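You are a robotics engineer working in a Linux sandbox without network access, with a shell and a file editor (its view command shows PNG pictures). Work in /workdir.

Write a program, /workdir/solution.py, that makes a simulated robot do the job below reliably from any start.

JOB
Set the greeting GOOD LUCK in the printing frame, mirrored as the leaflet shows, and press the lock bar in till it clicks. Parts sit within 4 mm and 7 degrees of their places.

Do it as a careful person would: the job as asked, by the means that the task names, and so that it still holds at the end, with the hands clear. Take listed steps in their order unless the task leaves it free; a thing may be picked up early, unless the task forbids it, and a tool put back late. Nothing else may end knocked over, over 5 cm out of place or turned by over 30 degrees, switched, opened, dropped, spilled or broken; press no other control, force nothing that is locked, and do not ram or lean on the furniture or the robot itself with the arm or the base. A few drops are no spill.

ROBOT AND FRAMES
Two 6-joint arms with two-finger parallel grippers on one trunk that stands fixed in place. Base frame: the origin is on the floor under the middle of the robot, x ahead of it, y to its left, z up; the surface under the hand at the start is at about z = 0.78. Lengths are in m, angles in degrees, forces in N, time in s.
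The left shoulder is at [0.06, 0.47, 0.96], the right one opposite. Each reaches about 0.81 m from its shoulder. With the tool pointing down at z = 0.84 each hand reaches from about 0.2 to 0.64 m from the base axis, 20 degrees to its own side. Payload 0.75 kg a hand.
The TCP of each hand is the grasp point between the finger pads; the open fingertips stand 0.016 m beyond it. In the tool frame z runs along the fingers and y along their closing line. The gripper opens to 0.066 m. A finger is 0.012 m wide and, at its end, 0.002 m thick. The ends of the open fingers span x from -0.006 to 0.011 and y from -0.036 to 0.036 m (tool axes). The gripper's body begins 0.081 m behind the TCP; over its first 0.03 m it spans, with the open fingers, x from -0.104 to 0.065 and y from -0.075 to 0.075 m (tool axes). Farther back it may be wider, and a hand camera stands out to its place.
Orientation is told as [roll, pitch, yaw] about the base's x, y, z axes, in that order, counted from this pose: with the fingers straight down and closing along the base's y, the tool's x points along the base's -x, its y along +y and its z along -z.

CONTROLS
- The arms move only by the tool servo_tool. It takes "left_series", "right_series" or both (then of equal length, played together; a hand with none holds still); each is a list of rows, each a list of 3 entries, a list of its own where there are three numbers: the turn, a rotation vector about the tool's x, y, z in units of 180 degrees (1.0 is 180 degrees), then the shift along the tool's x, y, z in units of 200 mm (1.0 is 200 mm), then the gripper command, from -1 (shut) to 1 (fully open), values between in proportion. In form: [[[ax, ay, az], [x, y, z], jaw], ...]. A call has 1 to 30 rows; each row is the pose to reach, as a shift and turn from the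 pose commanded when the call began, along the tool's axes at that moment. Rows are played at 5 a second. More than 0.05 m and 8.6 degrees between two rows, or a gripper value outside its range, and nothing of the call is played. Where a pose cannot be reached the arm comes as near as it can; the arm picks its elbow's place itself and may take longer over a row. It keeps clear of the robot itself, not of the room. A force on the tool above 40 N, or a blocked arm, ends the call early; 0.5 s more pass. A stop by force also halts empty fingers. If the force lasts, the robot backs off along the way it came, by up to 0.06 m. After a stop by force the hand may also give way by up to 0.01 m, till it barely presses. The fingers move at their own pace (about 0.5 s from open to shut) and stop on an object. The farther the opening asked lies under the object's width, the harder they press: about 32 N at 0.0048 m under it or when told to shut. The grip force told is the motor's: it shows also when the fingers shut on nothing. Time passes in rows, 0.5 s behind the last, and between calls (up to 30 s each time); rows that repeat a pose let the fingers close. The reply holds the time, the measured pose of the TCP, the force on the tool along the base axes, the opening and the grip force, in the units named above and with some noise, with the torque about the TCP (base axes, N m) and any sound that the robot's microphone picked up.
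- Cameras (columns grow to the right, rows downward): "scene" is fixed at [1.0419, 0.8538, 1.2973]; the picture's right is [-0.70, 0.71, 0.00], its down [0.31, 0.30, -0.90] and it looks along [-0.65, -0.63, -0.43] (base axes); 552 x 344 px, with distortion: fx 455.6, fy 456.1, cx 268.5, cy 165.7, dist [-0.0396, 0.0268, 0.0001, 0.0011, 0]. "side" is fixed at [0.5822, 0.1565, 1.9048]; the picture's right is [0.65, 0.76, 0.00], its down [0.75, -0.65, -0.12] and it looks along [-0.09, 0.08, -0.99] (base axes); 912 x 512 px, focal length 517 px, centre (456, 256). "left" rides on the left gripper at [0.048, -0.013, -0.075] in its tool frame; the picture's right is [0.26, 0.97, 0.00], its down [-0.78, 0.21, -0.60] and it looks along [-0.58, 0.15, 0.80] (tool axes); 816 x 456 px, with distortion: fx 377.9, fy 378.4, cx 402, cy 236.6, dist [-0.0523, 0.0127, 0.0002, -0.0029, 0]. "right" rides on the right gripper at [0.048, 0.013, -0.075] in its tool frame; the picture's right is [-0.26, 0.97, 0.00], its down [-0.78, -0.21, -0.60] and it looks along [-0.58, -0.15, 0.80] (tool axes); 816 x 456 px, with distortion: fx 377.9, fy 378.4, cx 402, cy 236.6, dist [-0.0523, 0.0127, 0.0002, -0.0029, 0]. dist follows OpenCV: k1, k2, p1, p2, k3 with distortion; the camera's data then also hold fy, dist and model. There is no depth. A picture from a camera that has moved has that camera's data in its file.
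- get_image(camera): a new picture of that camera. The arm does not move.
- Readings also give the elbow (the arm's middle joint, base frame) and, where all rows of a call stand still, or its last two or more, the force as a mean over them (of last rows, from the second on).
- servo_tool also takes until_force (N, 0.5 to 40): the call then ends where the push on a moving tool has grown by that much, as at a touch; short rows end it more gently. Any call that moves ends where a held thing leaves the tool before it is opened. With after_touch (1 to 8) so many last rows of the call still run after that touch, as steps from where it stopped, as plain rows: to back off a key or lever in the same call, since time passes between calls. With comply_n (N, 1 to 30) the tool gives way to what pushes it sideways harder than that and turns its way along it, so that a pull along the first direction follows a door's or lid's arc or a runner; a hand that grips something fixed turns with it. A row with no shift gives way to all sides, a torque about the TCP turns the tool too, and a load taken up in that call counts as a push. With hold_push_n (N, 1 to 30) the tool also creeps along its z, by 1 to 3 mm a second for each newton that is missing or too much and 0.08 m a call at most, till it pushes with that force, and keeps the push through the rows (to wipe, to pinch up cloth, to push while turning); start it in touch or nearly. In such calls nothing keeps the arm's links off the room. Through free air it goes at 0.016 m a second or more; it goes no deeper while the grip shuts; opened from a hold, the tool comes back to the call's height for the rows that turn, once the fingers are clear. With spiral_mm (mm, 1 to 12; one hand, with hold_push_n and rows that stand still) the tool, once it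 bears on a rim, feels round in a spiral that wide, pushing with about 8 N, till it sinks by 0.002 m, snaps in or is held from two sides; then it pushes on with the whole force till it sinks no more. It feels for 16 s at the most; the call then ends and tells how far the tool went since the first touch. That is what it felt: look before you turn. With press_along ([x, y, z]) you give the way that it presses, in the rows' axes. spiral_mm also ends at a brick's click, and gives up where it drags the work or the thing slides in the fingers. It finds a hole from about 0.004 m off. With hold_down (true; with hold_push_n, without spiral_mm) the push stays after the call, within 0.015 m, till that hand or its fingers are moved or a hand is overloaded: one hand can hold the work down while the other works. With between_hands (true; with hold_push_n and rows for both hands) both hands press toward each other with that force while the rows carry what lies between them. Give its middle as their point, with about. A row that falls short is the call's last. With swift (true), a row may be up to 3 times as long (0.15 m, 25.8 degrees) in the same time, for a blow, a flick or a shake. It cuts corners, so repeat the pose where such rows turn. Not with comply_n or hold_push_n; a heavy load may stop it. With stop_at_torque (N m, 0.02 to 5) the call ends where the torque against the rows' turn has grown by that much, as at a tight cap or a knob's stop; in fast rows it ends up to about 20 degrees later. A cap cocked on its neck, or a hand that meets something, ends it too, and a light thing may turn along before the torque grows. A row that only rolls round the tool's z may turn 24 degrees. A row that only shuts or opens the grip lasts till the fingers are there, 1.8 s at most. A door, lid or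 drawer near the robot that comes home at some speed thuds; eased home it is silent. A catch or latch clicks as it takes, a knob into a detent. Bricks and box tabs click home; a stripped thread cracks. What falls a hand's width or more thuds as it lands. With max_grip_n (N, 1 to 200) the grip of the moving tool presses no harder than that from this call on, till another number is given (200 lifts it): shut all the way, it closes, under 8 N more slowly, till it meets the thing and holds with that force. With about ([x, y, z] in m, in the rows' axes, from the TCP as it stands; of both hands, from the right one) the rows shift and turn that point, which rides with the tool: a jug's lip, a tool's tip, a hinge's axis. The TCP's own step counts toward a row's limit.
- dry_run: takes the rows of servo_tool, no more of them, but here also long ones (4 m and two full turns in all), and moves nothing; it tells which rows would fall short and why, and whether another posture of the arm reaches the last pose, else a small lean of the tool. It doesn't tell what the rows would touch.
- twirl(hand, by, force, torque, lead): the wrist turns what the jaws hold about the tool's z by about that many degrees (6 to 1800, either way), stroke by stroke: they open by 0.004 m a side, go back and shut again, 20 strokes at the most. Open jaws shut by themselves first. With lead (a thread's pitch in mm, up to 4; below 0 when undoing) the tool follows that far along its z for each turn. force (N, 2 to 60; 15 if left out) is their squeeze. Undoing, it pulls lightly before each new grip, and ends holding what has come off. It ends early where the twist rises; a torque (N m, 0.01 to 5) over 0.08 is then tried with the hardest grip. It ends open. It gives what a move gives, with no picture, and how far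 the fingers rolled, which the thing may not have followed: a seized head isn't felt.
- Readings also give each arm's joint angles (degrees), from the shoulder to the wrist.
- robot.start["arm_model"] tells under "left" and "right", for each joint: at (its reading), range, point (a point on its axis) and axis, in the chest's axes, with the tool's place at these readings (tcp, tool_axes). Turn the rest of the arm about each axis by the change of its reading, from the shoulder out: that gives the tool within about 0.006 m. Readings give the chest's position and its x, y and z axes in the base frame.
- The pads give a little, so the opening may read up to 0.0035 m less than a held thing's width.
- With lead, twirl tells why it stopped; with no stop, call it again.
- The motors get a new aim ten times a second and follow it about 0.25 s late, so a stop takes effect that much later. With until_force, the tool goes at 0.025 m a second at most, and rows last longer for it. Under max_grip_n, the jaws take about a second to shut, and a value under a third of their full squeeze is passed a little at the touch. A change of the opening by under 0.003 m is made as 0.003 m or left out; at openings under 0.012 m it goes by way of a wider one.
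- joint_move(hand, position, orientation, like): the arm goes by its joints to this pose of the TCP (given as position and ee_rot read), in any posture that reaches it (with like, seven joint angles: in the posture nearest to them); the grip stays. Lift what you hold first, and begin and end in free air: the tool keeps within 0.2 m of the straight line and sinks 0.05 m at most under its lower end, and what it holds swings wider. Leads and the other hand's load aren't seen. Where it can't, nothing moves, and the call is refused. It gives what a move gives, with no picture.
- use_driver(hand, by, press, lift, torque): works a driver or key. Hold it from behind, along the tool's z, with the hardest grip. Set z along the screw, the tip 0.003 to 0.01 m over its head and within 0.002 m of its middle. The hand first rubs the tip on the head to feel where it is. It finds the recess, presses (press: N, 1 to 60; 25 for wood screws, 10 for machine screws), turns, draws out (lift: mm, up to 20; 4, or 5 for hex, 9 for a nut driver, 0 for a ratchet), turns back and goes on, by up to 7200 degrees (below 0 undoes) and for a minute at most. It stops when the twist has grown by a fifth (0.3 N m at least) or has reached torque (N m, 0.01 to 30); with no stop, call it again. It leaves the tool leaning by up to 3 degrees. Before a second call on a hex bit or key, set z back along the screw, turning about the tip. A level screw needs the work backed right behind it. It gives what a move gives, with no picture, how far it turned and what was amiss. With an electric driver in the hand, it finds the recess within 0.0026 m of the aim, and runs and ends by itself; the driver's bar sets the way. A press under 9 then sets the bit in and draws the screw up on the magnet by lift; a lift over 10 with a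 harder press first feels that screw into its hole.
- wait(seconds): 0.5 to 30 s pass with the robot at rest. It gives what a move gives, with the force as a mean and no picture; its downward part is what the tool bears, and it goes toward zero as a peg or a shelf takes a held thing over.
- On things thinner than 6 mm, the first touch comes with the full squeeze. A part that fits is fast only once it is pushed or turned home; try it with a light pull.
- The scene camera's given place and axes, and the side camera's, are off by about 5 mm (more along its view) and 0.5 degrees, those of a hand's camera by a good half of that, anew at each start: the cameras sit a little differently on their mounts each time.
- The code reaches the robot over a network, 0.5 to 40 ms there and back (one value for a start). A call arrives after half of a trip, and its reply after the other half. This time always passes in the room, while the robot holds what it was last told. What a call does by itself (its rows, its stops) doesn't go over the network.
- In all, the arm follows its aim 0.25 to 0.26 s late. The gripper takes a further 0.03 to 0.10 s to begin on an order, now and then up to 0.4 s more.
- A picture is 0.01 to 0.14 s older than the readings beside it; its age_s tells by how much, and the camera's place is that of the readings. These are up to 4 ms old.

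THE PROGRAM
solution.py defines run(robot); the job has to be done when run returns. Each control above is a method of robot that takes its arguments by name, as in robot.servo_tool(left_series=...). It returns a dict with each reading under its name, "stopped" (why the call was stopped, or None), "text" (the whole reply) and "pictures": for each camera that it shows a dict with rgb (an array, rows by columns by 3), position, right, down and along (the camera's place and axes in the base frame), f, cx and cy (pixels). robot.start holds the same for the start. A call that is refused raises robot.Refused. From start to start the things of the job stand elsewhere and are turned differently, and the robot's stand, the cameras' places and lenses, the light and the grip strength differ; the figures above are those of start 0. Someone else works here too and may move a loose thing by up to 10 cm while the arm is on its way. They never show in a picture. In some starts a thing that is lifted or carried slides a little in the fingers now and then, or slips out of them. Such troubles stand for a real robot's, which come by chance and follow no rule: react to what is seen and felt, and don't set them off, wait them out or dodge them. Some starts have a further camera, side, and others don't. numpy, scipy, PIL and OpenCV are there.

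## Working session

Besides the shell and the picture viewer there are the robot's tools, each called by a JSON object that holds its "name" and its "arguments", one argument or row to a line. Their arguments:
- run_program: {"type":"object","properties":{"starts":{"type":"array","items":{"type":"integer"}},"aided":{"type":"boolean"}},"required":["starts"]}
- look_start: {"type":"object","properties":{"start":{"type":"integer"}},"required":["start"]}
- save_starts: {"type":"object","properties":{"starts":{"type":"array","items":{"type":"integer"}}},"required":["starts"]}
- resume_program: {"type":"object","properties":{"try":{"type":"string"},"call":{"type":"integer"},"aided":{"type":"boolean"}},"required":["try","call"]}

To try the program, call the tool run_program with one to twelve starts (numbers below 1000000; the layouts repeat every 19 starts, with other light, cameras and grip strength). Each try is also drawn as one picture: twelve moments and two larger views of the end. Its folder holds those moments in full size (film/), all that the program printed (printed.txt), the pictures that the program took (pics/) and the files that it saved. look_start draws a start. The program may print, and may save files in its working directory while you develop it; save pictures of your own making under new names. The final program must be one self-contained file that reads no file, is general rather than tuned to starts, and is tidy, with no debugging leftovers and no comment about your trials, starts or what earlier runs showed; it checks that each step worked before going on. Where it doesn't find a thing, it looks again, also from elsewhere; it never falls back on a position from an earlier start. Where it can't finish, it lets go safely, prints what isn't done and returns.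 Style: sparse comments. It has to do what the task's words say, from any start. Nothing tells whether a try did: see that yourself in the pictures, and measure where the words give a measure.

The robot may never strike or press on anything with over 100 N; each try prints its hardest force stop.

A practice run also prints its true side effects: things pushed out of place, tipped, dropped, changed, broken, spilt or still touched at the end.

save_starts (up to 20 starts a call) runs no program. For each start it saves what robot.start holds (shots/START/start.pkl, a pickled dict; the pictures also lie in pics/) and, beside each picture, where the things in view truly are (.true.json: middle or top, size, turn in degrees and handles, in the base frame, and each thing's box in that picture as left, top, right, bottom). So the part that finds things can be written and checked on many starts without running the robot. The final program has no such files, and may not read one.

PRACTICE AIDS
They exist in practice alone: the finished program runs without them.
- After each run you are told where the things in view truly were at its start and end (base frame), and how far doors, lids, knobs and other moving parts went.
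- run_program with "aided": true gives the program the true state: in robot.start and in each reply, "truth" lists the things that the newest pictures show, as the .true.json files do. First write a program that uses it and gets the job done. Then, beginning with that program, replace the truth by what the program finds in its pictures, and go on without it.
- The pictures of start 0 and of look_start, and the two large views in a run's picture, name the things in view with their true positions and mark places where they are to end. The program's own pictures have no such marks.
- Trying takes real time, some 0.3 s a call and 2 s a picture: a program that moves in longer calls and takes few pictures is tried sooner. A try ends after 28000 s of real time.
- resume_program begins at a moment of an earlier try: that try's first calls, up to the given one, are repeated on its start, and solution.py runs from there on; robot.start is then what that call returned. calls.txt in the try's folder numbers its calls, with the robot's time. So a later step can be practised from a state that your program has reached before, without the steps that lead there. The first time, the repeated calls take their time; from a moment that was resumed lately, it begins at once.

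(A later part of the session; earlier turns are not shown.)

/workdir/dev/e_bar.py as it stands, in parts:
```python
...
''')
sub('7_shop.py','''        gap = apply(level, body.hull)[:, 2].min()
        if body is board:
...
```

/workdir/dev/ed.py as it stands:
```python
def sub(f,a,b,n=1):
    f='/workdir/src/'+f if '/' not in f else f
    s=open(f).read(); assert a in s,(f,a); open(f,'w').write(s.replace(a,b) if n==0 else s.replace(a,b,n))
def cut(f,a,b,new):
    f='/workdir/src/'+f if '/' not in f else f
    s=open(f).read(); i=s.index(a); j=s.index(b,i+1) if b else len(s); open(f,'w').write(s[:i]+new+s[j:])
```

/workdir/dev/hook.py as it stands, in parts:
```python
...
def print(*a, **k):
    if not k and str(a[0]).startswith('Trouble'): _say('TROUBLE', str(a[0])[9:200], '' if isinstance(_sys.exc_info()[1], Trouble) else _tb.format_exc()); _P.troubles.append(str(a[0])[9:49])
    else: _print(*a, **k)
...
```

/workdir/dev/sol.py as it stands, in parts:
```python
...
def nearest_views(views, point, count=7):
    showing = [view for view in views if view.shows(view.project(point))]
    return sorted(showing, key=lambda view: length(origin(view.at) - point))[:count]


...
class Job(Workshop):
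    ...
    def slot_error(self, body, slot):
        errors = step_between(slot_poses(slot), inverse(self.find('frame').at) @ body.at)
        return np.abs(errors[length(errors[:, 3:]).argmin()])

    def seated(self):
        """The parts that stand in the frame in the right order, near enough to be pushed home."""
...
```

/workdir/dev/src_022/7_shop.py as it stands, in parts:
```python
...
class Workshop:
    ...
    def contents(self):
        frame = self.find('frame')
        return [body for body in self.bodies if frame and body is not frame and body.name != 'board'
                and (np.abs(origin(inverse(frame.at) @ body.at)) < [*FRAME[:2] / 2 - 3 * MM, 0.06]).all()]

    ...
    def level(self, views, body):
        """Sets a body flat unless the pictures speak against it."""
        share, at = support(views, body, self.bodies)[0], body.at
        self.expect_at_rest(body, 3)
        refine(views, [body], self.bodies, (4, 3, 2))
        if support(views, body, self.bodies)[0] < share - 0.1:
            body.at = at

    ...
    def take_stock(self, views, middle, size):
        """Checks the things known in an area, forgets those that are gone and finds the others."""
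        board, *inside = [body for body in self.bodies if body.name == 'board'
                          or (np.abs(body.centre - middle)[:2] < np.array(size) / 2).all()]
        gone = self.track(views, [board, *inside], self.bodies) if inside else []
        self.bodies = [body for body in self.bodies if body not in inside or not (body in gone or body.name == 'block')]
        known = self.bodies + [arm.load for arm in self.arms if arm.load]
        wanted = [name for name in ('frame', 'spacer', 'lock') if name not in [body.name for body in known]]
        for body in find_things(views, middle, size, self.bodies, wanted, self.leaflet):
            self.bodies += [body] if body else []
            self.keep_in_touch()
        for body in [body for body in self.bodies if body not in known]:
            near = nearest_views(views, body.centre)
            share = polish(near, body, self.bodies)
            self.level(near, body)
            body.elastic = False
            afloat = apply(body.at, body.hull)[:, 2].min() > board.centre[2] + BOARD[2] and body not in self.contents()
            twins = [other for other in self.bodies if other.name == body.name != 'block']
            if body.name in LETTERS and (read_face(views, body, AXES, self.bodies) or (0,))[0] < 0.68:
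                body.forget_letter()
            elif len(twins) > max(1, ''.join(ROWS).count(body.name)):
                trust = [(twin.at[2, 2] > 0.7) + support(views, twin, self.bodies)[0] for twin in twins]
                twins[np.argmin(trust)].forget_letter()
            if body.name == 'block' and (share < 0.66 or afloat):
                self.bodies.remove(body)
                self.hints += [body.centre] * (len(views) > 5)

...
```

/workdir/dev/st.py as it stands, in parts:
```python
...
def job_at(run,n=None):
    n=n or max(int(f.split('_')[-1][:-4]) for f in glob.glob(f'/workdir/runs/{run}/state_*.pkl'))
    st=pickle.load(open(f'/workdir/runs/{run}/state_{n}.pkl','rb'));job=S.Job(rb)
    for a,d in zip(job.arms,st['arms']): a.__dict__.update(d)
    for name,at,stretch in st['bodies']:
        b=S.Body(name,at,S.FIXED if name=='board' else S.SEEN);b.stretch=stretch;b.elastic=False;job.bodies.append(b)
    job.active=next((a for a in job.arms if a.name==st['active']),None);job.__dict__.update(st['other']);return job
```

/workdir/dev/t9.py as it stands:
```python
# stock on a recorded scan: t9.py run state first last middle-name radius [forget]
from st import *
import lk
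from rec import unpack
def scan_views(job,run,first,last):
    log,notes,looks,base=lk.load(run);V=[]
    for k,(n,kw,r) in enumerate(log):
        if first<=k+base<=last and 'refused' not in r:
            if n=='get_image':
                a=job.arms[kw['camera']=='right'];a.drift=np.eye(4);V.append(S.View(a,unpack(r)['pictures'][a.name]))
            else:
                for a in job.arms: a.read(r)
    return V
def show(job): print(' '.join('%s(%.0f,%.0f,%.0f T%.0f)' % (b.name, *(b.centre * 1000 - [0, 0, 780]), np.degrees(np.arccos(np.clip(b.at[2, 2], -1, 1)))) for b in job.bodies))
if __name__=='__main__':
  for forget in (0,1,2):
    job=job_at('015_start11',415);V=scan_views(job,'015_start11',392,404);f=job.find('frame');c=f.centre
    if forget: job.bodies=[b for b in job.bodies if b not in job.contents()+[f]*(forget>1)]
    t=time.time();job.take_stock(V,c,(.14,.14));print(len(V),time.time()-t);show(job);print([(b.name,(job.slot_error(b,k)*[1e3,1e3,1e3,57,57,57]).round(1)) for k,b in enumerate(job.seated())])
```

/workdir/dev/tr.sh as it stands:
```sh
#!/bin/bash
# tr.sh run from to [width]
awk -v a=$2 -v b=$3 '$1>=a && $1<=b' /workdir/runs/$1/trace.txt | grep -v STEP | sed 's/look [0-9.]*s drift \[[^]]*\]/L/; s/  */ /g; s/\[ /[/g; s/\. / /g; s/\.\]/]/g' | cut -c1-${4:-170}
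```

```bash
cd /workdir/dev; export OMP_NUM_THREADS=1; cp -r ../src src_023; python3 - <<'E'
from ed import *
sub('7_shop.py',"""        known = self.bodies + [arm.load""","""        for body in self.contents():
            if body in inside:
                self.level(nearest_views(views, body.centre), body)
        known = self.bodies + [arm.load""")
E
cd ..; ./build.sh; cd dev; cat > t50.py <<'E'
from t9 import *
run=sys.argv[1];st,a,b=map(int,sys.argv[2:5]);c=np.r_[float(sys.argv[5]),float(sys.argv[6]),795]/1000;r=float(sys.argv[7])
job=job_at(run,st);V=scan_views(job,run,a,b)
t=time.time();job.take_stock(V,c,(2*r,2*r));print(len(V),time.time()-t);show(job);print([(b.name,(job.slot_error(b,k)*[1e3,1e3,1e3,57,57,57]).round(1)) for k,b in enumerate(job.seated())])
E
python3 t50.py 023_start123 190 191 202 421 56 .12; ./tr.sh 021_start100 345 385 220 | grep -v ' line \| grip '
```

```text
2274 solution.py
5 11.862674713134766
board(357,92,4 T0) frame(412,53,14 T0) lock(287,27,14 T0) K(358,-107,20 T0) T(355,246,19 T0) P(434,-119,20 T0) L(423,199,19 T0) Q(291,243,19 T0) C(256,305,19 T0) block(486,198,13 T4) G(450,28,25 T0) O(444,50,25 T0) O(438,72,25 T0) D(432,94,25 T0) spacer(421,56,22 T0)
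[('G', array([0.1, 0.3, 0.3, 0. , 0. , 0.1])), ('O', array([0.2, 0.3, 0.3, 0.1, 0. , 0.1])), ('O', array([0.4, 0.3, 0.3, 0.1, 0.1, 0.2])), ('D', array([0.7, 0.3, 0.4, 0. , 0. , 0.1])), ('spacer', array([0.2, 0.5, 0.5, 0.2, 0. , 0.1]))]
 349 797 L | held [-0.1 0.1 -0.2 -0.1 -2 1.3] s0.76/25 | slot [4.9 -10.5 5.2 0.5 1.6 -1.4]
 353 801 L | spacer [0.8 0.7 -0 0.1 0 -1.7] s0.75/31 | slot [-0 -9.5 0 0 0 -1.7]
 355 804 L | spacer [0.4 -1.3 0.2 -0 -0 0.9] s0.53/47 | slot [0.3 -10.4 0.1 -0 -0 -0.7]
 365 815 L | spacer [0.5 -0.3 0 0 -0 0.1] s0.63/48 | slot [0.7 -0.6 0.1 0 -0 0.1]
 365 815 plan 0.9s L left axis 1 lean 30 -> 30 [439.6 198.5 799.4] -> [386.5 -27.8 799.5] stage
 368 828 L | L [-0.4 0.1 0 0 0 0.5] s0.96/56
 374 840 L | held [0.3 -0 -0.3 0 -0.5 -0.1] s1.00/42
 380 847 L | L [0.3 -0.8 0 0 0 -0.2] s1.00/56
 380 847 plan 0.0s L right axis 1 lean 8 -> 8 [386.4 -28.3 799.5] -> [504.4 -132.2 804.3] SLOT
 384 862 L | L [-0.1 0.2 -0 0 0 -0.1] s0.98/63
```

```bash
cd /workdir/dev; grep -l 'stock.*spacer([0-9,-]* T[1-9]' ../runs/*/trace.txt | while read f; do echo $f; grep 'stock' $f | grep -o '^ *[0-9]* *[0-9]* stock [0-9]*s [0-9]* @[-0-9,]*\|spacer([0-9,-]* T[0-9]*)\|frame([0-9,-]* T[0-9]*)' | paste -sd' ' | sed 's/ *\([0-9]* *[0-9]* stock\)/\n\1/g' | grep -v 'stock [0-9]*s 2[0-9]' | grep 'spacer([0-9,-]* T[1-9]' | head -4; done 2>/dev/null | grep -B1 stock | tail -50
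```

```text
../runs/021_start75/trace.txt
242   552 stock 17s 5 @398,196,120 frame(397,84,14 T0) spacer(395,75,22 T1)
253   584 stock 2s 5 @400,191,40 frame(397,84,14 T0) spacer(395,75,22 T1)
275   648 stock 17s 5 @400,193,120 frame(397,84,14 T0) spacer(395,75,22 T1)
287   686 stock 15s 5 @572,285,40 frame(397,84,14 T0) spacer(395,75,22 T1)
../runs/022_start114/trace.txt
137   328 stock 3s 5 @482,32,40 frame(379,5,14 T0) spacer(468,112,9 T2)
162   375 stock 3s 5 @264,5,40 frame(379,6,14 T0) spacer(469,112,8 T2)
174   409 stock 3s 5 @263,6,40 frame(379,6,14 T0) spacer(469,112,8 T2)
200   466 stock 4s 5 @260,224,40 frame(378,6,14 T0) spacer(469,112,8 T2)
../runs/023_start123/trace.txt
203   459 stock 13s 5 @421,56,120 frame(412,53,14 T0) spacer(421,56,26 T6)
217   506 stock 14s 5 @421,56,120 frame(412,53,14 T0) spacer(421,56,25 T4)
231   553 stock 11s 5 @421,56,120 frame(412,53,14 T0) spacer(421,56,23 T1)
../runs/023_start128/trace.txt
207   474 stock 12s 5 @266,-21,120 frame(381,-68,14 T0) spacer(391,-68,22 T1)
../runs/023_start133/trace.txt
185   397 stock 3s 5 @481,32,40 frame(379,5,14 T0) spacer(468,112,9 T2)
215   470 stock 2s 5 @347,-165,40 frame(380,6,14 T0) spacer(469,112,9 T1)
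296   642 stock 14s 5 @272,84,120 frame(380,5,14 T0) spacer(389,5,22 T1)
```

```bash
cd /workdir; awk 'length>120 {print FILENAME": "FNR}' src/*.py; cat src/1_geom.py src/2_shapes.py
```

```text
"""Set GOOD LUCK, mirrored, in the printing frame and lock it.

The hand cameras calibrate the arms on the table's texture and find the things by their edges.
Each part is regrasped on the board till it can go upright into its slot; the lock goes in last.
Lengths are in metres and angles in radians. Poses are 4 x 4 matrices, often stacked.
"""
import copy
import itertools
import time

import cv2
import numpy as np
from scipy.linalg import block_diag
from scipy.spatial.transform import Rotation

MM = 1e-3
DEG = np.pi / 180
X, Y, Z = AXES = np.eye(3)
DOWN = np.diag([-1.0, 1.0, -1.0])
TABLE_HEIGHT, TABLE_EDGE = 0.78, 0.18


class Trouble(Exception):
    """A step did not work; the job goes on after a new look at the place."""

    def __init__(self, message, place=None):
        super().__init__(message)
        self.place = place


# ---------------------------------------------------------------- geometry

def turn(vector):
    vector = np.asarray(vector, float)
    return Rotation.from_rotvec(vector.reshape(-1, 3)).as_matrix().reshape(vector.shape + (3,))


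def about(axis, angle):
    return turn(np.multiply.outer(angle, axis))


def rotvec(matrix):
    return Rotation.from_matrix(matrix.reshape(-1, 3, 3)).as_rotvec().reshape(matrix.shape[:-1])


def transposed(matrix):
    return np.swapaxes(matrix, -1, -2)


def dot(a, b):
    return np.einsum('...i,...i', a, b)


def cross(a, b):
    return a[..., [1, 2, 0]] * b[..., [2, 0, 1]] - a[..., [2, 0, 1]] * b[..., [1, 2, 0]]


def length(vector):
    return np.sqrt(dot(vector, vector))


def unit(vector):
    return vector / np.maximum(length(vector), 1e-12)[..., None]


def grid(*ranges):
    return np.stack(np.meshgrid(*ranges, indexing='ij'), -1).reshape(-1, len(ranges))


def pose(rotation=AXES, place=(0, 0, 0)):
    rotation, place = np.asarray(rotation, float), np.asarray(place, float)
    result = np.zeros(np.broadcast_shapes(rotation.shape[:-2], place.shape[:-1]) + (4, 4))
    result[..., :3, :3], result[..., :3, 3], result[..., 3, 3] = rotation, place, 1
    return result


def origin(at):
    return at[..., :3, 3]


def axes(at):
    return at[..., :3, :3]


def heading(at):
    return np.arctan2(at[1, 0], at[0, 0])


def inverse(at):
    back = transposed(axes(at))
    return pose(back, -dot(back, origin(at)[..., None, :]))


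def apply(at, points):
    return points @ transposed(axes(at)) + origin(at)[..., None, :]


def shifted(at, shift):
    return pose(axes(at), origin(at) + shift)


def nudged(at, step):
    """Shift by step[:3] and turn in place by step[3:], along the base axes."""
    return pose(turn(step[..., 3:6]) @ axes(at), origin(at) + step[..., :3])


def step_between(start, end):
    return np.concatenate([origin(end) - origin(start),
                           rotvec(axes(end) @ transposed(axes(start)))], -1)


def box_distance(points, at, half):
    """The points' coordinates come first, as in (3, n)."""
    local = np.abs(np.float32(axes(at).T) @ points - np.float32(origin(at) @ axes(at))[:, None])
    local -= np.float32(half)[:, None]
    return np.sqrt((np.maximum(local, 0) ** 2).sum(0)) + np.minimum(local.max(0), 0)


def clearance(points, radii, boxes, far=0.022):
    """The smallest gap between each set of balls and the boxes, up to far."""
    gap, radii = np.full(len(points), far), np.broadcast_to(radii, points.shape[1])
    for first in range(0, len(radii), 50):
        part, sizes = np.ascontiguousarray(points[:, first:first + 50].T, np.float32), radii[first:first + 50, None]
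        low, high = part.min(1) - sizes.max(), part.max(1) + sizes.max()
        for at, half in boxes:
            centre, reach = at[:3, 3:], np.abs(axes(at)) @ half[:, None] + gap
            near = np.flatnonzero(((low < centre + reach) & (high > centre - reach)).all(0))
            if len(near):
                distance = box_distance(part[..., near].reshape(3, -1), at, half).reshape(-1, len(near))
                gap[near] = np.minimum(gap[near], (distance - sizes).min(0))
    return gap


# ---------------------------------------------------------------- shapes

# The frame's x runs along its rows and its y toward the red stripe; z = 0 is its floor.
ROWS = ('GOOD', 'LUCK')
BOARD = np.array([220, 500, 9]) * MM
LEAFLET, LEAFLET_SLOPE = np.array([304, 420, 1]) * MM, 60 * DEG
FRAME = np.array([115.4, 110, 15.8]) * MM
POCKET = np.array([91.7, 86.3, 11]) * MM
STRIPE, STRIPE_PLACE = np.array([80.2, 6]) * MM, np.array([0, 49.05, 11.3]) * MM
SPACER = np.array([90.1, 15.8, 15.8]) * MM
LOCK = np.array([90, 17.8, 11]) * MM
KNOB = np.array([27.4, 11, 10.8]) * MM
RIM_TILT = POCKET[2] / POCKET[0]
BLOCK_DEPTH, BLOCK_HEIGHT, RELIEF, STROKE = 25.35 * MM, 21 * MM, 2.3 * MM, 4.2


def arc(x, y, a, b, start, end):
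    angles = np.linspace(start, end, 25) * DEG
    return list(zip(x + a * np.cos(angles), y + b * np.sin(angles)))


# Each block's width and the middle lines of its mirrored letter, in mm.
LETTERS = {
    'C': (21.8, [arc(0, 0, 7.1, 8.9, -137, 137)]),
    'D': (21.5, [[(7, -11), (7, 11)], [(7, 8.9)] + arc(0.7, 0, 7.6, 8.9, 90, 270) + [(7, -8.9)]]),
    'G': (22.4, [arc(0, 0, 7.45, 8.9, -183, 130), [(-9.4, -0.6), (-0.4, -0.6)]]),
    'K': (25, [[(8.75, -11), (8.75, 11)], [(8.75, -3), (-8.6, 9.3)], [(1.6, 1), (-8.6, -9.7)]]),
    'L': (19.45, [[(5.95, -11), (5.95, 11)], [(5.95, -8.9), (-8, -8.9)]]),
    'O': (22.95, [arc(0, 0, 7.65, 8.9, 0, 375)]),
    'P': (20.4, [[(6.5, -11), (6.5, 11)], [(6.5, 8.9)] + arc(0.5, 3.6, 6.9, 5.3, 90, 270) + [(6.5, -1.7)]]),
    'Q': (24, [arc(0.2, 0, 8.1, 8.9, 0, 375), [(-0.4, -2.6), (-8.4, -8.7)]]),
    'T': (21, [[(-8.8, 8.9), (8.8, 8.9)], [(0, 8.9), (0, -11)]]),
    'U': (24, [[(-8.2, 11)] + arc(0, -1, 8.2, 7.9, 180, 360) + [(8.2, 11)]]),
}


def draw_letter(letter):
    """The letter at 10 px a millimetre; columns run along x and rows along y."""
    image = np.zeros((280, 280), np.uint8)
    for line in LETTERS[letter][1]:
        line = np.array(line, float)
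        across = unit(np.gradient(line, axis=0))[:, ::-1] * [-1, 1] * STROKE / 2
        for k in range(len(line) - 1):
            quad = np.vstack([line[k:k + 2] + across[k:k + 2], (line[k:k + 2] - across[k:k + 2])[::-1]])
            cv2.fillConvexPoly(image, np.round(quad * 10 + 139.5).astype(np.int32), 1)
    return image


class Shape:
    """Solid boxes, and points on edges that a camera can find.

    An edge point has a place, a direction, and a normal and a span for both faces that meet there.
    A ridge shows when one of these faces does; any other edge needs both.
    """

    def __init__(self, size):
        self.half = np.array(size) / 2
        self.solids, self.rows = [], []

    def line(self, start, end, normals=(Z, Z), spans=(0 * Z, 0 * Z), ridge=True, spacing=4 * MM, least=3):
        count = max(least, int(length(end - start) / spacing))
        for share in (np.arange(count) + 1) / (count + 1):
            self.rows.append(np.r_[start + share * (end - start), unit(end - start),
                                   np.ravel(normals), np.ravel(spans), ridge])

    def box(self, centre, size, solid=True, spacing=3.5 * MM, least=3):
        half = np.diag(size) / 2
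        if solid:
            self.solids.append((np.array(centre, float), np.array(size) / 2))
        for k, a, b in itertools.product(range(3), (-1, 1), (-1, 1)):
            first, second = a * half[k - 1], b * half[k - 2]
            middle = centre + first + second
            self.line(middle - half[k], middle + half[k], (unit(first), unit(second)),
                      (-2 * second, -2 * first), spacing=spacing, least=least)
        return self

    def done(self):
        rows = np.array(self.rows)
        self.points, self.directions, self.ridges = rows[:, :3], rows[:, 3:6], rows[:, 18] > 0
        self.normals, self.spans = rows[:, 6:12].reshape(-1, 2, 3), rows[:, 12:18].reshape(-1, 2, 3)
        self.hull = np.vstack([centre + half * grid(*[np.linspace(-1, 1, 2 + int(h / (8 * MM))) for h in half])
                               for centre, half in self.solids])
        return self


def outline(width, depth, centre):
    corners = centre + np.array([[-1, -1, 0], [1, -1, 0], [1, 1, 0], [-1, 1, 0]]) * [width, depth, 0] / 2
    return zip(corners, np.roll(corners, -1, 0))


def frame_shape():
    shape, wall = Shape(FRAME), (FRAME - POCKET) / 2
    shape.box(Z * (POCKET[2] - FRAME[2] / 2), FRAME, solid=False, spacing=4.5 * MM)
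    shape.solids.append((-Z * wall[2], np.r_[FRAME[:2] / 2, wall[2]]))
    for start, end in outline(*POCKET[:2], 0 * Z):
        out, up = unit(start + end), Z * POCKET[2]
        shape.line(start + up, end + up, (Z, -out), (out * wall, -up))
        shape.line(start, end, (Z, -out), (-out * POCKET, up), ridge=False)
        shape.solids.append((out * (POCKET + wall) / 2 + up / 2,
                             np.where(out != 0, wall, np.r_[FRAME[:2], POCKET[2]]) / 2))
    for start, end in outline(*STRIPE, STRIPE_PLACE):
        shape.line(start, end)
    return shape.done()


def lock_shape():
    shape = Shape(LOCK).box(0 * Z, LOCK).box(Z * (LOCK[2] + KNOB[2]) / 2, KNOB)
    for side in (-1, 1):
        rivet = np.c_[arc(30 * side, 0, 3, 3, 0, 360)[::3], np.full(9, 5.7)] * MM
        for start, end in zip(rivet, rivet[1:]):
            shape.rows.append(np.r_[(start + end) / 2, unit(end - start), Z, Z, np.zeros(6), True])
    return shape.done()


def block_shape(letter):
    size = np.array([LETTERS[letter][0] * MM, BLOCK_DEPTH, BLOCK_HEIGHT])
    shape = Shape(size).box(0 * Z, size)
    contours, _ = cv2.findContours(draw_letter(letter), cv2.RETR_LIST, cv2.CHAIN_APPROX_NONE)
    for contour in contours:
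        points = np.c_[(contour[:, 0] - 139.5) / 10 * MM, np.full(len(contour), BLOCK_HEIGHT / 2)]
        for k in range(0, len(points), 20):
            before, here, after = points[k - 7], points[k], points[(k + 7) % len(points)]
            if unit(here - before) @ unit(after - here) > 0.9:
                along = unit(after - before)
                out = cross(Z, along)
                shape.rows.append(np.r_[here + Z * RELIEF, along, Z, -out, np.zeros(6), False])
                shape.rows.append(np.r_[here, along, Z, out, np.zeros(6), False])
    return shape.done()


def leaflet_shape():
    """The sheet, from its lower right corner; x runs up its slope."""
    shape = Shape(LEAFLET)
    shape.solids.append((LEAFLET / 2, LEAFLET / 2))
    for start, end in outline(*LEAFLET[:2], LEAFLET / 2):
        shape.line(start, end, spacing=8 * MM)
    return shape.done()


def plain_shape(size, **density):
    return Shape(size).box(0 * Z, size, **density).done()


SHAPES = {'board': plain_shape(BOARD, spacing=8 * MM), 'frame': frame_shape(), 'spacer': plain_shape(SPACER, least=10),
          'leaflet': leaflet_shape(), 'lock': lock_shape(), 'block': plain_shape([22.7 * MM] * 3),
          **{letter: block_shape(letter) for letter in LETTERS}}

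# How far a pose may be off: shift and turn.
FIXED = np.repeat([0.05 * MM, 0.02 * DEG], 3)
SEEN = np.repeat([0.7 * MM, 1.5 * DEG], 3)
LOOSE = np.repeat([4 * MM, 10 * DEG], 3)
SOUGHT = np.r_[4 * MM, 4 * MM, MM, 3 * DEG, 3 * DEG, 10 * DEG]
STANDING = np.r_[0.7 * MM, 0.7 * MM, 0.2 * MM, 0.2 * DEG, 0.2 * DEG, 1.5 * DEG]
SLIDING = np.r_[3 * MM, 3 * MM, 0.2 * MM, 0.1 * DEG, 0.1 * DEG, 4 * DEG]
HELD = np.r_[MM, 0.4 * MM, MM, 0.7 * DEG, 1.5 * DEG, 0.7 * DEG]
SLIPPED = np.r_[4 * MM, 0.4 * MM, 4 * MM, 1.5 * DEG, 10 * DEG, DEG]


class Body:
    """A thing with its pose. A 'block' is one whose letter is not known yet."""

    def __init__(self, name, at, doubt=LOOSE):
        self.name, self.shape, self.stretch = name, SHAPES.get(name), np.ones(3)
        self.elastic = name == 'block'
        self.expect(at, doubt)

    def expect(self, at, doubt, along=AXES, carrier=None):
        self.at, self.doubt, self.doubt_axes, self.carrier = at, doubt, along, carrier
        self.anchor = inverse(carrier.at) @ at if carrier else at

    @property
    def expected(self):
        return self.carrier.at @ self.anchor if self.carrier else self.anchor

    def forget_letter(self):
        self.name, self.shape, self.stretch = 'block', SHAPES['block'], self.half / SHAPES['block'].half

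    @property
    def centre(self):
        return origin(self.at)

    @property
    def half(self):
        return self.shape.half * self.stretch

    @property
    def hull(self):
        return self.shape.hull * self.stretch

    def boxes(self, at=None):
        at = self.at if at is None else at
        return [(at @ pose(place=centre), half * self.stretch) for centre, half in self.shape.solids]
```

```bash
cd /workdir; cat src/3_arm.py src/6_plan.py
```

```text
# ---------------------------------------------------------------- arms

UPPER_ARM, BEND, FOREARM, WRIST = np.hypot(0.05955, 0.3), np.arctan2(0.05955, 0.3), 0.3, 0.1998
JOINT_LOW = np.array([-110, -70, 24, -100, 14, -168]) * DEG
JOINT_HIGH = np.array([110, 62, 150, 100, 116, 168]) * DEG
FINGERTIPS = pose(place=(2.85 * MM, 0, 16.2 * MM))
FULL_OPENING, JAW_PLAY, HOVER = 66 * MM, 8 * MM, 32 * MM
# Hand frame: the tool's axes, between the fingertips. Rows: z, back x, front x, inner y, outer y.
FINGER = np.array([[0, -4.85, 4.85, 0, 2.6], [-37, -18.6, 12.1, 3.84, 19.15],
                   [-55, -25, 16, 5.7, 25.5], [-80, -30, 22, 8, 29]]) * MM
HAND_BALLS = np.array(
    [[x, y, -107, 15] for x in (-12, 8) for y in range(-64, 65, 16)]
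    + [[x, y, z, 14] for x, z in ((-96, -118), (-91, -129), (-79, -135), (-67, -141)) for y in (-14, 0, 14)]
    + [[-45, 0, -140, 20], [51, -8, -93, 16], [51, 8, -93, 16]]
    + [[0, 0, z, 38] for z in range(-140, -216, -25)]) * MM


def finger_section(z):
    return [np.interp(-z, -FINGER[:, 0], FINGER[:, k]) for k in range(1, 5)]


def finger_points():
    points = []
    for z in -np.r_[0:32:4, 32:81:8] * MM:
        back, front, inner, outer = finger_section(z)
        front += 10 * MM * (-78 * MM < z < -58 * MM)
        points += [[x, outer, z] for x in np.linspace(back, front, 3 if z > -6 * MM else 5)]
        points += [[back, inner, z], [front, inner, z]]
    return np.array(points)


FINGER_POINTS = finger_points()


def hand_balls(opening):
    points = np.vstack([FINGER_POINTS, FINGER_POINTS * [1, -1, 1], HAND_BALLS[:, :3]])
    radii = np.r_[np.zeros(2 * len(FINGER_POINTS)), HAND_BALLS[:, 3]]
    sides = np.repeat([0.5, -0.5, 0], [len(FINGER_POINTS)] * 2 + [len(HAND_BALLS)])
    return points + np.multiply.outer(opening, np.outer(sides, Y)), radii


def read_pose(position, angles):
    return pose(Rotation.from_euler('xyz', angles, degrees=True).as_matrix() @ DOWN, position)


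def gravity_load(q):
    """What the arm's weight asks of each joint, in arbitrary units."""
    upper, fore = q[..., 1] + BEND, q[..., 1] + q[..., 2]
    c, s, c4, s4 = np.cos(fore), np.sin(fore), np.cos(q[..., 3]), np.sin(q[..., 3])
    c5, s5 = np.cos(q[..., 4]), np.sin(q[..., 4])
    tool = s * c5 + c * c4 * s5
    elbow = s + 0.4 * tool
    return np.stack([0 * s, np.sin(upper) + 0.5 * elbow, elbow, -s * s4 * s5,
                     c * s5 + s * c4 * c5, 0 * s], -1)


class Arm:
    """Kinematics, their calibration, and moves that make up for sag and friction."""

    # Joint offsets, the camera's mount, and the give of the joints under load.
    SPREAD = np.r_[np.array([1.5, 1.5, 2, 2, 2, 4]) * DEG, [3 * MM] * 3, [0.4 * DEG] * 3,
                   np.array([0.01, 0.7, 0.7, 0.5, 0.5, 0.01]) * DEG]
    SAG = np.array([0, 0.98, 0.5, 0.35, 0.22, 0]) * DEG
    DRAG = np.array([0.15, 0.24, 0.33, 0.1, 0.17, 0.17]) * DEG
    GIVE_PER_TORQUE = np.array([0.18, 0.18, 0.22, 0.45, 0.45, 0.45]) * DEG
    DRAG_PER_LOAD = np.array([0, 0.48, 0.08, 0.08, 0, 0]) * DEG

    def __init__(self, robot, name):
        self.robot, self.name = robot, name
        start = robot.start
        self.side = 1 if name == 'left' else -1
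        self.shoulder = np.round(np.add(start['chest position'],
                                        start['arm_model'][name]['point'][1]), 3)
        self.heard_click = False
        self.read(start)
        picture = start['pictures'][name]
        u, _, v = np.linalg.svd(np.array([picture[k] for k in ('right', 'down', 'along')]).T)
        self.mount = inverse(self.forward(self.q)) @ pose(u @ v, picture['position'])
        self.camera_in_hand = inverse(FINGERTIPS) @ self.mount
        self.calibration = np.zeros(len(self.SPREAD))
        self.drift = np.eye(4)
        self.command, self.way = None, np.zeros(6)
        self.jaw = FULL_OPENING
        self.load = self.held = None

    def read(self, reply):
        """Takes the joint angles from their own readings and from the tool's together."""
        self.reply, self.opening = reply, reply[self.name + '_width']
        self.heard_click |= any(sound in str(reply.get('heard')) for sound in ('snap', 'click'))
        q = np.delete(reply[self.name + '_joint angles'], 2) * DEG * [-self.side, 1, 1, -self.side, 1, -self.side]
        tool = read_pose(reply[self.name + '_position'], reply[self.name + '_ee_rot'])
        weights = np.repeat([0.03 * DEG / (0.07 * MM), 0.6], 3)
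        slopes = step_between(self.forward(q), self.forward(q + 1e-5 * np.eye(6))) / 1e-5 * weights
        self.q = q + np.linalg.solve(slopes @ slopes.T + np.eye(6),
                                     slopes @ (step_between(self.forward(q), tool) * weights))

    def elbow(self, q):
        return self.shoulder + UPPER_ARM * (about(Z, q[..., 0]) @ about(Y, q[..., 1] + BEND))[..., 2]

    def forward(self, q):
        fore = about(Z, q[..., 0]) @ about(Y, q[..., 1] + q[..., 2])
        tool = fore @ about(Z, q[..., 3]) @ about(Y, q[..., 4]) @ about(Z, q[..., 5])
        return pose(tool, self.elbow(q) + FOREARM * fore[..., 2] + WRIST * tool[..., 2])

    def backward(self, tool):
        wrist = origin(tool) - WRIST * tool[..., :3, 2] - self.shoulder
        bend = np.arccos(np.clip((dot(wrist, wrist) - UPPER_ARM ** 2 - FOREARM ** 2)
                                 / (2 * UPPER_ARM * FOREARM), -1, 1))
        lean = (np.arctan2(length(wrist[..., :2]), wrist[..., 2])
                - np.arctan2(FOREARM * np.sin(bend), UPPER_ARM + FOREARM * np.cos(bend)))
        swing = np.arctan2(wrist[..., 1], wrist[..., 0])
        rest = transposed(about(Z, swing) @ about(Y, lean + bend)) @ axes(tool)
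        return np.stack([swing, lean - BEND, bend + BEND,
                         np.arctan2(rest[..., 1, 2], rest[..., 0, 2]),
                         np.arccos(np.clip(rest[..., 2, 2], -1, 1)),
                         np.arctan2(rest[..., 2, 1], -rest[..., 2, 0])], -1)

    def camera(self, q, calibration=None):
        c = self.calibration if calibration is None else calibration
        true = q + c[..., :6] + c[..., 12:] * gravity_load(q)
        return self.forward(true) @ nudged(self.mount, c[..., 6:12])

    def hand(self, q=None):
        return self.drift @ self.camera(self.q if q is None else q) @ inverse(self.camera_in_hand)

    def joints(self, hand):
        c = self.calibration
        tool = self.camera_in_hand @ inverse(nudged(self.mount, c[6:12]))
        q = self.backward(inverse(self.drift) @ hand @ tool) - c[:6]
        return q - c[12:] * gravity_load(q)

    @staticmethod
    def leeway(q):
        return np.minimum(q - JOINT_LOW, JOINT_HIGH - q).min(-1)

    def cargo(self):
        """Points of what the hand holds, in the hand's frame."""
        return apply(self.held, self.load.hull) if self.load else np.zeros((0, 3))

    def room(self, hands, opening, boxes, cargo=np.zeros((0, 3))):
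        """The gap between the boxes and the hand, its forearm and what it holds."""
        points, radii = hand_balls(opening)
        if len(cargo):
            points, radii = np.vstack([points, cargo]), np.r_[radii, np.zeros(len(cargo))]
        elbow = self.elbow(self.joints(hands))[:, None]
        wrist = apply(hands, -Z[None] * (WRIST + FINGERTIPS[2, 3]))
        forearm = wrist + np.linspace(0, 1, 9)[:, None] * (elbow - wrist)
        return np.minimum(clearance(apply(hands, points), radii, boxes),
                          clearance(forearm, 0.04, boxes))

    def aim(self, q, way):
        """The command that brings the joints to q when they move the given ways."""
        load = gravity_load(q)
        return q - self.SAG * load + way * (self.DRAG + self.DRAG_PER_LOAD * np.abs(load))

    def jump(self, q):
        """An absolute move; it also tells what the motors are commanded to."""
        command = self.aim(q, np.zeros(6))
        tool = self.forward(command)
        angles = Rotation.from_matrix(axes(tool) @ DOWN).as_euler('xyz', degrees=True)
        self.read(self.robot.joint_move(hand=self.name, position=origin(tool).tolist(),
                                        orientation=angles.tolist()))
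        self.command, self.way = command, np.zeros(6)

    def send(self, commands):
        path = [self.command]
        for command in commands:
            step = step_between(self.forward(path[-1]), self.forward(command))
            count = 1 + int(max(length(step[:3]) / (40 * MM), length(step[3:]) / (7.6 * DEG)))
            path += list(np.linspace(path[-1], command, count + 1)[1:])
        for first in range(1, len(path), 30):
            batch = np.array(path[first:first + 30])
            steps = inverse(self.forward(self.command)) @ self.forward(batch)
            rows = [[(rotvec(axes(step)) / np.pi).tolist(), (origin(step) / 0.2).tolist(),
                     float(np.clip(2 * self.jaw / FULL_OPENING - 1, -1, 1))] for step in steps]
            self.read(self.robot.servo_tool(**{self.name + '_series': rows}))
            self.command, stop = batch[-1], self.reply['stopped']
            if stop or 'out of reach' in self.reply['text']:
                self.command = self.aim(self.q, np.zeros(6))
                raise Trouble(f"the {self.name} arm was stopped: {stop or 'out of reach'}",
                              origin(self.hand()) if stop else None)

    def follow(self, path):
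        last, commands = self.q, []
        for q in path:
            moves = np.abs(q - last) > 0.04 * DEG
            last, self.way = np.where(moves, q, last), np.where(moves, np.sign(q - last), self.way)
            commands.append(self.aim(q, self.way))
        self.send(commands + commands[-1:])

    def line(self, *goals, pace=6 * MM):
        """Straight moves that slow down toward their ends."""
        hands = [self.hand()]
        for goal in goals:
            step = step_between(hands[-1], goal)
            rows = max(length(step[:3]) / pace, length(step[3:]) / (3 * DEG), 0.01)
            left = np.r_[np.arange(0.7, rows, 1)[::-1], [0.2] * int(rows > 0.3), 0] / rows
            hands += list(nudged(hands[-1], (1 - left[:, None]) * step))
        self.follow(self.joints(np.array(hands[1:])))

    def settle(self, goal, within=1.3 * MM, tries=3):
        for _ in range(tries):
            self.line(goal)
            if length(step_between(self.hand(), goal) * [1, 1, 0.5, 0.02, 0.02, 0.02]) < within:
                break

    def rise(self, height):
        self.line(shifted(self.hand(), height * Z), pace=10 * MM)

    def push(self, q, force):
        """Bears with about that force on what the hand touches at q."""
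        torques = (origin(self.forward(q + 1e-5 * np.eye(6))) - origin(self.forward(q))) / 1e-5 @ force
        self.send([self.aim(q, np.tanh(torques)) + self.GIVE_PER_TORQUE * torques] * 2)

    def route(self, goal, boxes):
        """Joint angles from here to the goal, as low and straight as the boxes allow; None if blocked."""
        here, q = self.hand(), self.joints(goal)
        share = np.linspace(0, 1, 41)[:, None]
        ramp = np.minimum(1, 5 * np.minimum(share, 1 - share))
        turning = self.hand(self.q + share * (q - self.q))
        straight = pose(axes(turning), origin(here) + share * (origin(goal) - origin(here)))
        best = (-np.inf, None)
        for detour in sorted(grid([0, -.04, -.08, -.14], [0, -.06, -.13], [0, .02, .04, .07, .12, .2]), key=length):
            for base in (straight, turning):
                hands = shifted(base, ramp * detour)
                path = self.joints(hands)
                if (self.leeway(path).min() < min(self.leeway(self.q), 0) - 5 * DEG
                        or np.abs(np.diff(path, axis=0)).max() > 25 * DEG):
                    continue
                gap = self.room(hands, max(self.jaw, self.opening), boxes, self.cargo())
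                margin = (gap - (min(gap[0], gap[-1], 12 * MM) - MM) * (1 - ramp[:, 0])
                          - 12 * MM * ramp[:, 0]).min()
                if margin >= 0:
                    return path
                best = max(best, (gap.min(), path), key=lambda found: found[0])
        return best[1] if best[0] > min(0, self.room(here[None], self.opening, boxes, self.cargo())[0]) - MM else None

    def travel(self, goal, boxes):
        path = self.route(goal, boxes)
        if path is None:
            raise Trouble(f'the {self.name} hand has no free way')
        tools = self.forward(path)
        steps = step_between(tools[:-1], tools[1:])
        pace = 24 * MM if self.load else 30 * MM
        effort = np.r_[0, np.cumsum(np.maximum(length(steps[:, :3]) / pace,
                                               length(steps[:, 3:]) / (6.4 * DEG)) + 1e-6)]
        ease = [0.15, 0.6] if effort[-1] > 1.5 else []
        inner = np.linspace(0.6 * bool(ease), effort[-1] - 0.6 * bool(ease), int(effort[-1]) + 2)
        marks = np.r_[inner, effort[-1] - np.array(ease[:1]), effort[-1]]
        self.follow(np.array([np.interp(marks, effort, joint) for joint in path.T]).T)
        if length(origin(self.hand()) - origin(goal)) > 16 * MM:
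            raise Trouble(f'the {self.name} arm fell short')

    def grip(self, opening):
        self.jaw = opening
        self.send([self.command])

    def release(self, play):
        self.grip(min(self.opening + play + 1.5 * MM, FULL_OPENING))
        self.rise(HOVER)
        self.grip(FULL_OPENING)

    def viewpoint(self, spot, eye, boxes, roll):
        """A hand pose that shows the spot beside the fingers, from near the eye."""
        distance = length(eye - spot)
        slopes = grid(*[np.arange(-1.2, 1.3, 0.15)] * 2)
        toward = unit(np.c_[slopes, np.ones(len(slopes))])
        toward = toward[np.argsort(-toward @ (eye - spot))[:120]]
        level = turn(unit(cross(Z, toward)) * np.arccos(toward[:, 2:])) @ DOWN
        turns = level[:, None] @ about(Z, np.arange(0, 360, 15) * DEG) @ about(X, -6 * DEG)
        cameras = pose(turns, (spot + distance * toward)[:, None]).reshape(-1, 4, 4)
        hands = cameras @ inverse(self.camera_in_hand)
        q = self.joints(hands)
        cost = (length(origin(cameras) - eye) / distance * 5 + 0.3 * np.abs(q - self.q)[:, :5].sum(1)
                + (2 * hands[:, 2, 2] if roll is None else 0.5 * np.abs(q[:, 5] - roll * DEG * self.side)))
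        order = [k for k in np.argsort(cost) if self.leeway(q[k]) > 4 * DEG]
        for first in range(0, len(order), 60):
            batch = hands[order[first:first + 60]]
            free = self.room(batch, FULL_OPENING, boxes) > 20 * MM
            if free.any():
                return batch[free.argmax()]
        return None


# ---------------------------------------------------------------- planning

PUSH = 1.2 * MM
DIP = 5 * DEG
MOVE_COST = 3.0
HALF_TURN = pose(about(Z, np.pi))


def pack():
    """The parts in the leaflet's order, each with its place in the frame."""
    slots, top = [], POCKET[1] / 2
    for row in (ROWS[0], ['spacer'], ROWS[1], ['lock']):
        right = POCKET[0] / 2
        for name in row:
            half = SHAPES[name].half
            slots.append((name, np.array([(right - half[0]) * (len(row) > 1), top - half[1], half[2]])))
            right -= 2 * half[0]
        top -= 2 * half[1]
    return slots


SLOTS = pack()
SPACER_SLOT = len(ROWS[0])
MOVABLE = {'block', *(name for name, _ in SLOTS)}


def slot_poses(slot):
    name, place = SLOTS[slot]
    return pose(place=place) @ np.array([np.eye(4), HALF_TURN][:1 + (name in ('O', 'spacer', 'lock'))])


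def grasps(body):
    """Hand poses in the body's frame, and for each the opening to come with."""
    if body.name == 'frame':
        holds = [(axis, side * axis * (FRAME + POCKET) / 4 + along * cross(Z, axis) + 4 * MM * Z,
                  axis @ (FRAME - POCKET) / 2) for axis in (X, Y) for side in (-1, 1) for along in (-0.025, 0, 0.025)]
    elif body.name == 'lock':
        holds = [(X, np.array([0, aside, 8.8]) * MM, KNOB[0]) for aside in (0, -3, 3)]
        holds += [(Y, 9 * MM * Z, KNOB[1]), (Z, KNOB[2] / 2 * Z, LOCK[2] + KNOB[2])]
    elif body.name == 'spacer':
        holds = [(Y, 0 * Z, SPACER[1]), (Z, 0 * Z, SPACER[2])]
    else:
        holds = [(axis, (4 if body.name in ROWS[1] else 2.5) * MM * Z, 2 * body.half @ axis) for axis in (X, Y)]
        holds.append((Z, RELIEF / 2 * Z, BLOCK_HEIGHT + RELIEF))
    hands, openings = [], []
    for (axis, point, width), side in itertools.product(holds, (-1, 1)):
        across = np.roll(axis, 1)
        level = np.c_[across, side * axis, cross(across, side * axis)]
        turned = pose(about(axis, np.arange(0, 360, 7.5) * DEG) @ level, point)
        if body.name == 'lock' and axis is X:
            turned = shifted(turned, 3 * MM * np.abs(turned[:, 1, 2:3]) * Z)
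        points, radii = hand_balls(width + JAW_PLAY)
        turned = turned[clearance(apply(turned, points), radii, body.boxes(np.eye(4))) > 1.2 * MM]
        hands.append(turned)
        openings += [width + JAW_PLAY] * len(turned)
    return np.concatenate(hands), np.array(openings)


def makeshift_grasps(body):
    """The usual grasps with less play and, for a block, those across its corners."""
    hands, openings = grasps(body)
    skews = np.array([-30, -15, 15, 30, 45] if body.name in (*LETTERS, 'block') else []) * DEG
    skewed = (pose(about(body.at[2, :3], skews))[:, None] @ hands[np.abs(hands[:, :3, 1] @ body.at[2, :3]) < 0.7])
    skewed = skewed.reshape(-1, 4, 4)
    return (np.concatenate([hands, skewed]),
            np.r_[openings - JAW_PLAY / 2, 2 * np.abs(skewed[:, :3, 1]) @ body.half + JAW_PLAY])


def above(hands, height):
    """Where hands come from to reach these poses without sweeping their pads sideways."""
    closing = hands[..., :3, 1]
    return shifted(hands, height * unit(Z - closing * closing[..., 2:]))


def effort(arm, hands, openings, boxes):
    """What it costs to bring the hand down to these poses; infinite where it can't be done."""
    shape = hands.shape[:-2]
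    hands, openings = hands.reshape(-1, 4, 4), np.broadcast_to(openings, shape).ravel()
    cost, lean = np.full(len(hands), np.inf), np.arccos(np.clip(-hands[:, 2, 2], -1, 1))
    some = np.flatnonzero(lean < 56 * DEG)
    tall = [(at, half) for at, half in boxes if at[2, 3] + np.abs(at[2, :3]) @ half > TABLE_HEIGHT + 0.1]
    if len(some):
        leeway = np.minimum(*(arm.leeway(arm.joints(above(hands[some], up))) for up in (0, HOVER)))
        some, leeway = some[leeway > 2 * DEG], leeway[leeway > 2 * DEG]
        for first in range(0, len(some), 1000):
            batch = some[first:first + 1000]
            gap = np.minimum(arm.room(hands[batch], openings[batch], boxes),
                             arm.room(above(hands[batch], HOVER), FULL_OPENING, tall) - 2 * MM)
            camera_low = np.minimum(hands[batch, 2, 0], 0)
            cost[batch] = np.where(gap > 1.2 * MM, (lean[batch] / (45 * DEG)) ** 2 + 2 * camera_low ** 2
                                   + 2 * np.exp(-gap / (2.5 * MM))
                                   + 1.5 * np.exp(-leeway[first:first + 1000] / (7 * DEG)), np.inf)
    return cost.reshape(shape)


def free_poses(body, board, boxes, rests):
    """Poses in which the body could stand on the board, clear of the boxes."""
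    reach = BOARD[:2] / 2 - 30 * MM
    places = apply(board.at, grid(np.linspace(-reach[0], reach[0], 17), np.linspace(-reach[1], reach[1], 45),
                                  [BOARD[2] / 2]))
    score = clearance(places[:, None] + 8 * MM * Z, 0, boxes, 55 * MM) - 0.02 * length(places - board.centre)
    spots = []
    while len(spots) < 16 and score.max() > 18 * MM:
        spots.append(places[score.argmax()])
        score[length(places - spots[-1]) < 50 * MM] = 0
    turns = (about(Z, np.arange(0, 360, 22.5) * DEG)[:, None] @ rests).reshape(-1, 3, 3)
    lift = -(turns[:, 2] @ body.hull.T).min(1)
    poses = pose(turns, np.reshape(spots, (-1, 1, 3)) + lift[:, None] * Z).reshape(-1, 4, 4)
    hulls = apply(poses, body.hull)
    inside = (np.abs(apply(inverse(board.at), hulls))[..., :2] < BOARD[:2] / 2 - 8 * MM).all((1, 2))
    return poses[inside & (clearance(hulls, 0, boxes) > 10 * MM)]


def first_move(costs, goals):
    """The first of the cheapest pick-and-place moves that lead from pose 0 to a goal.

    The costs are by arm, pose and grasp; the goals follow pose 0.
    Gives the cost of all the moves, and the first one's arm, grasp and end pose.
    """
    rest = np.where(np.arange(1, costs.shape[1]) <= goals, 0, np.inf)
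    for _ in range(3):
        carry = (costs[:, 1:] + rest[:, None]).min(1) + MOVE_COST
        rest = np.minimum(rest, (costs[:, 1:] + carry[:, None]).min((0, 2)))
    totals = costs[:, 0] + carry
    arm, grasp = np.unravel_index(totals.argmin(), totals.shape)
    return totals.min(), arm, grasp, 1 + (costs[arm, 1:, grasp] + rest).argmin()
```

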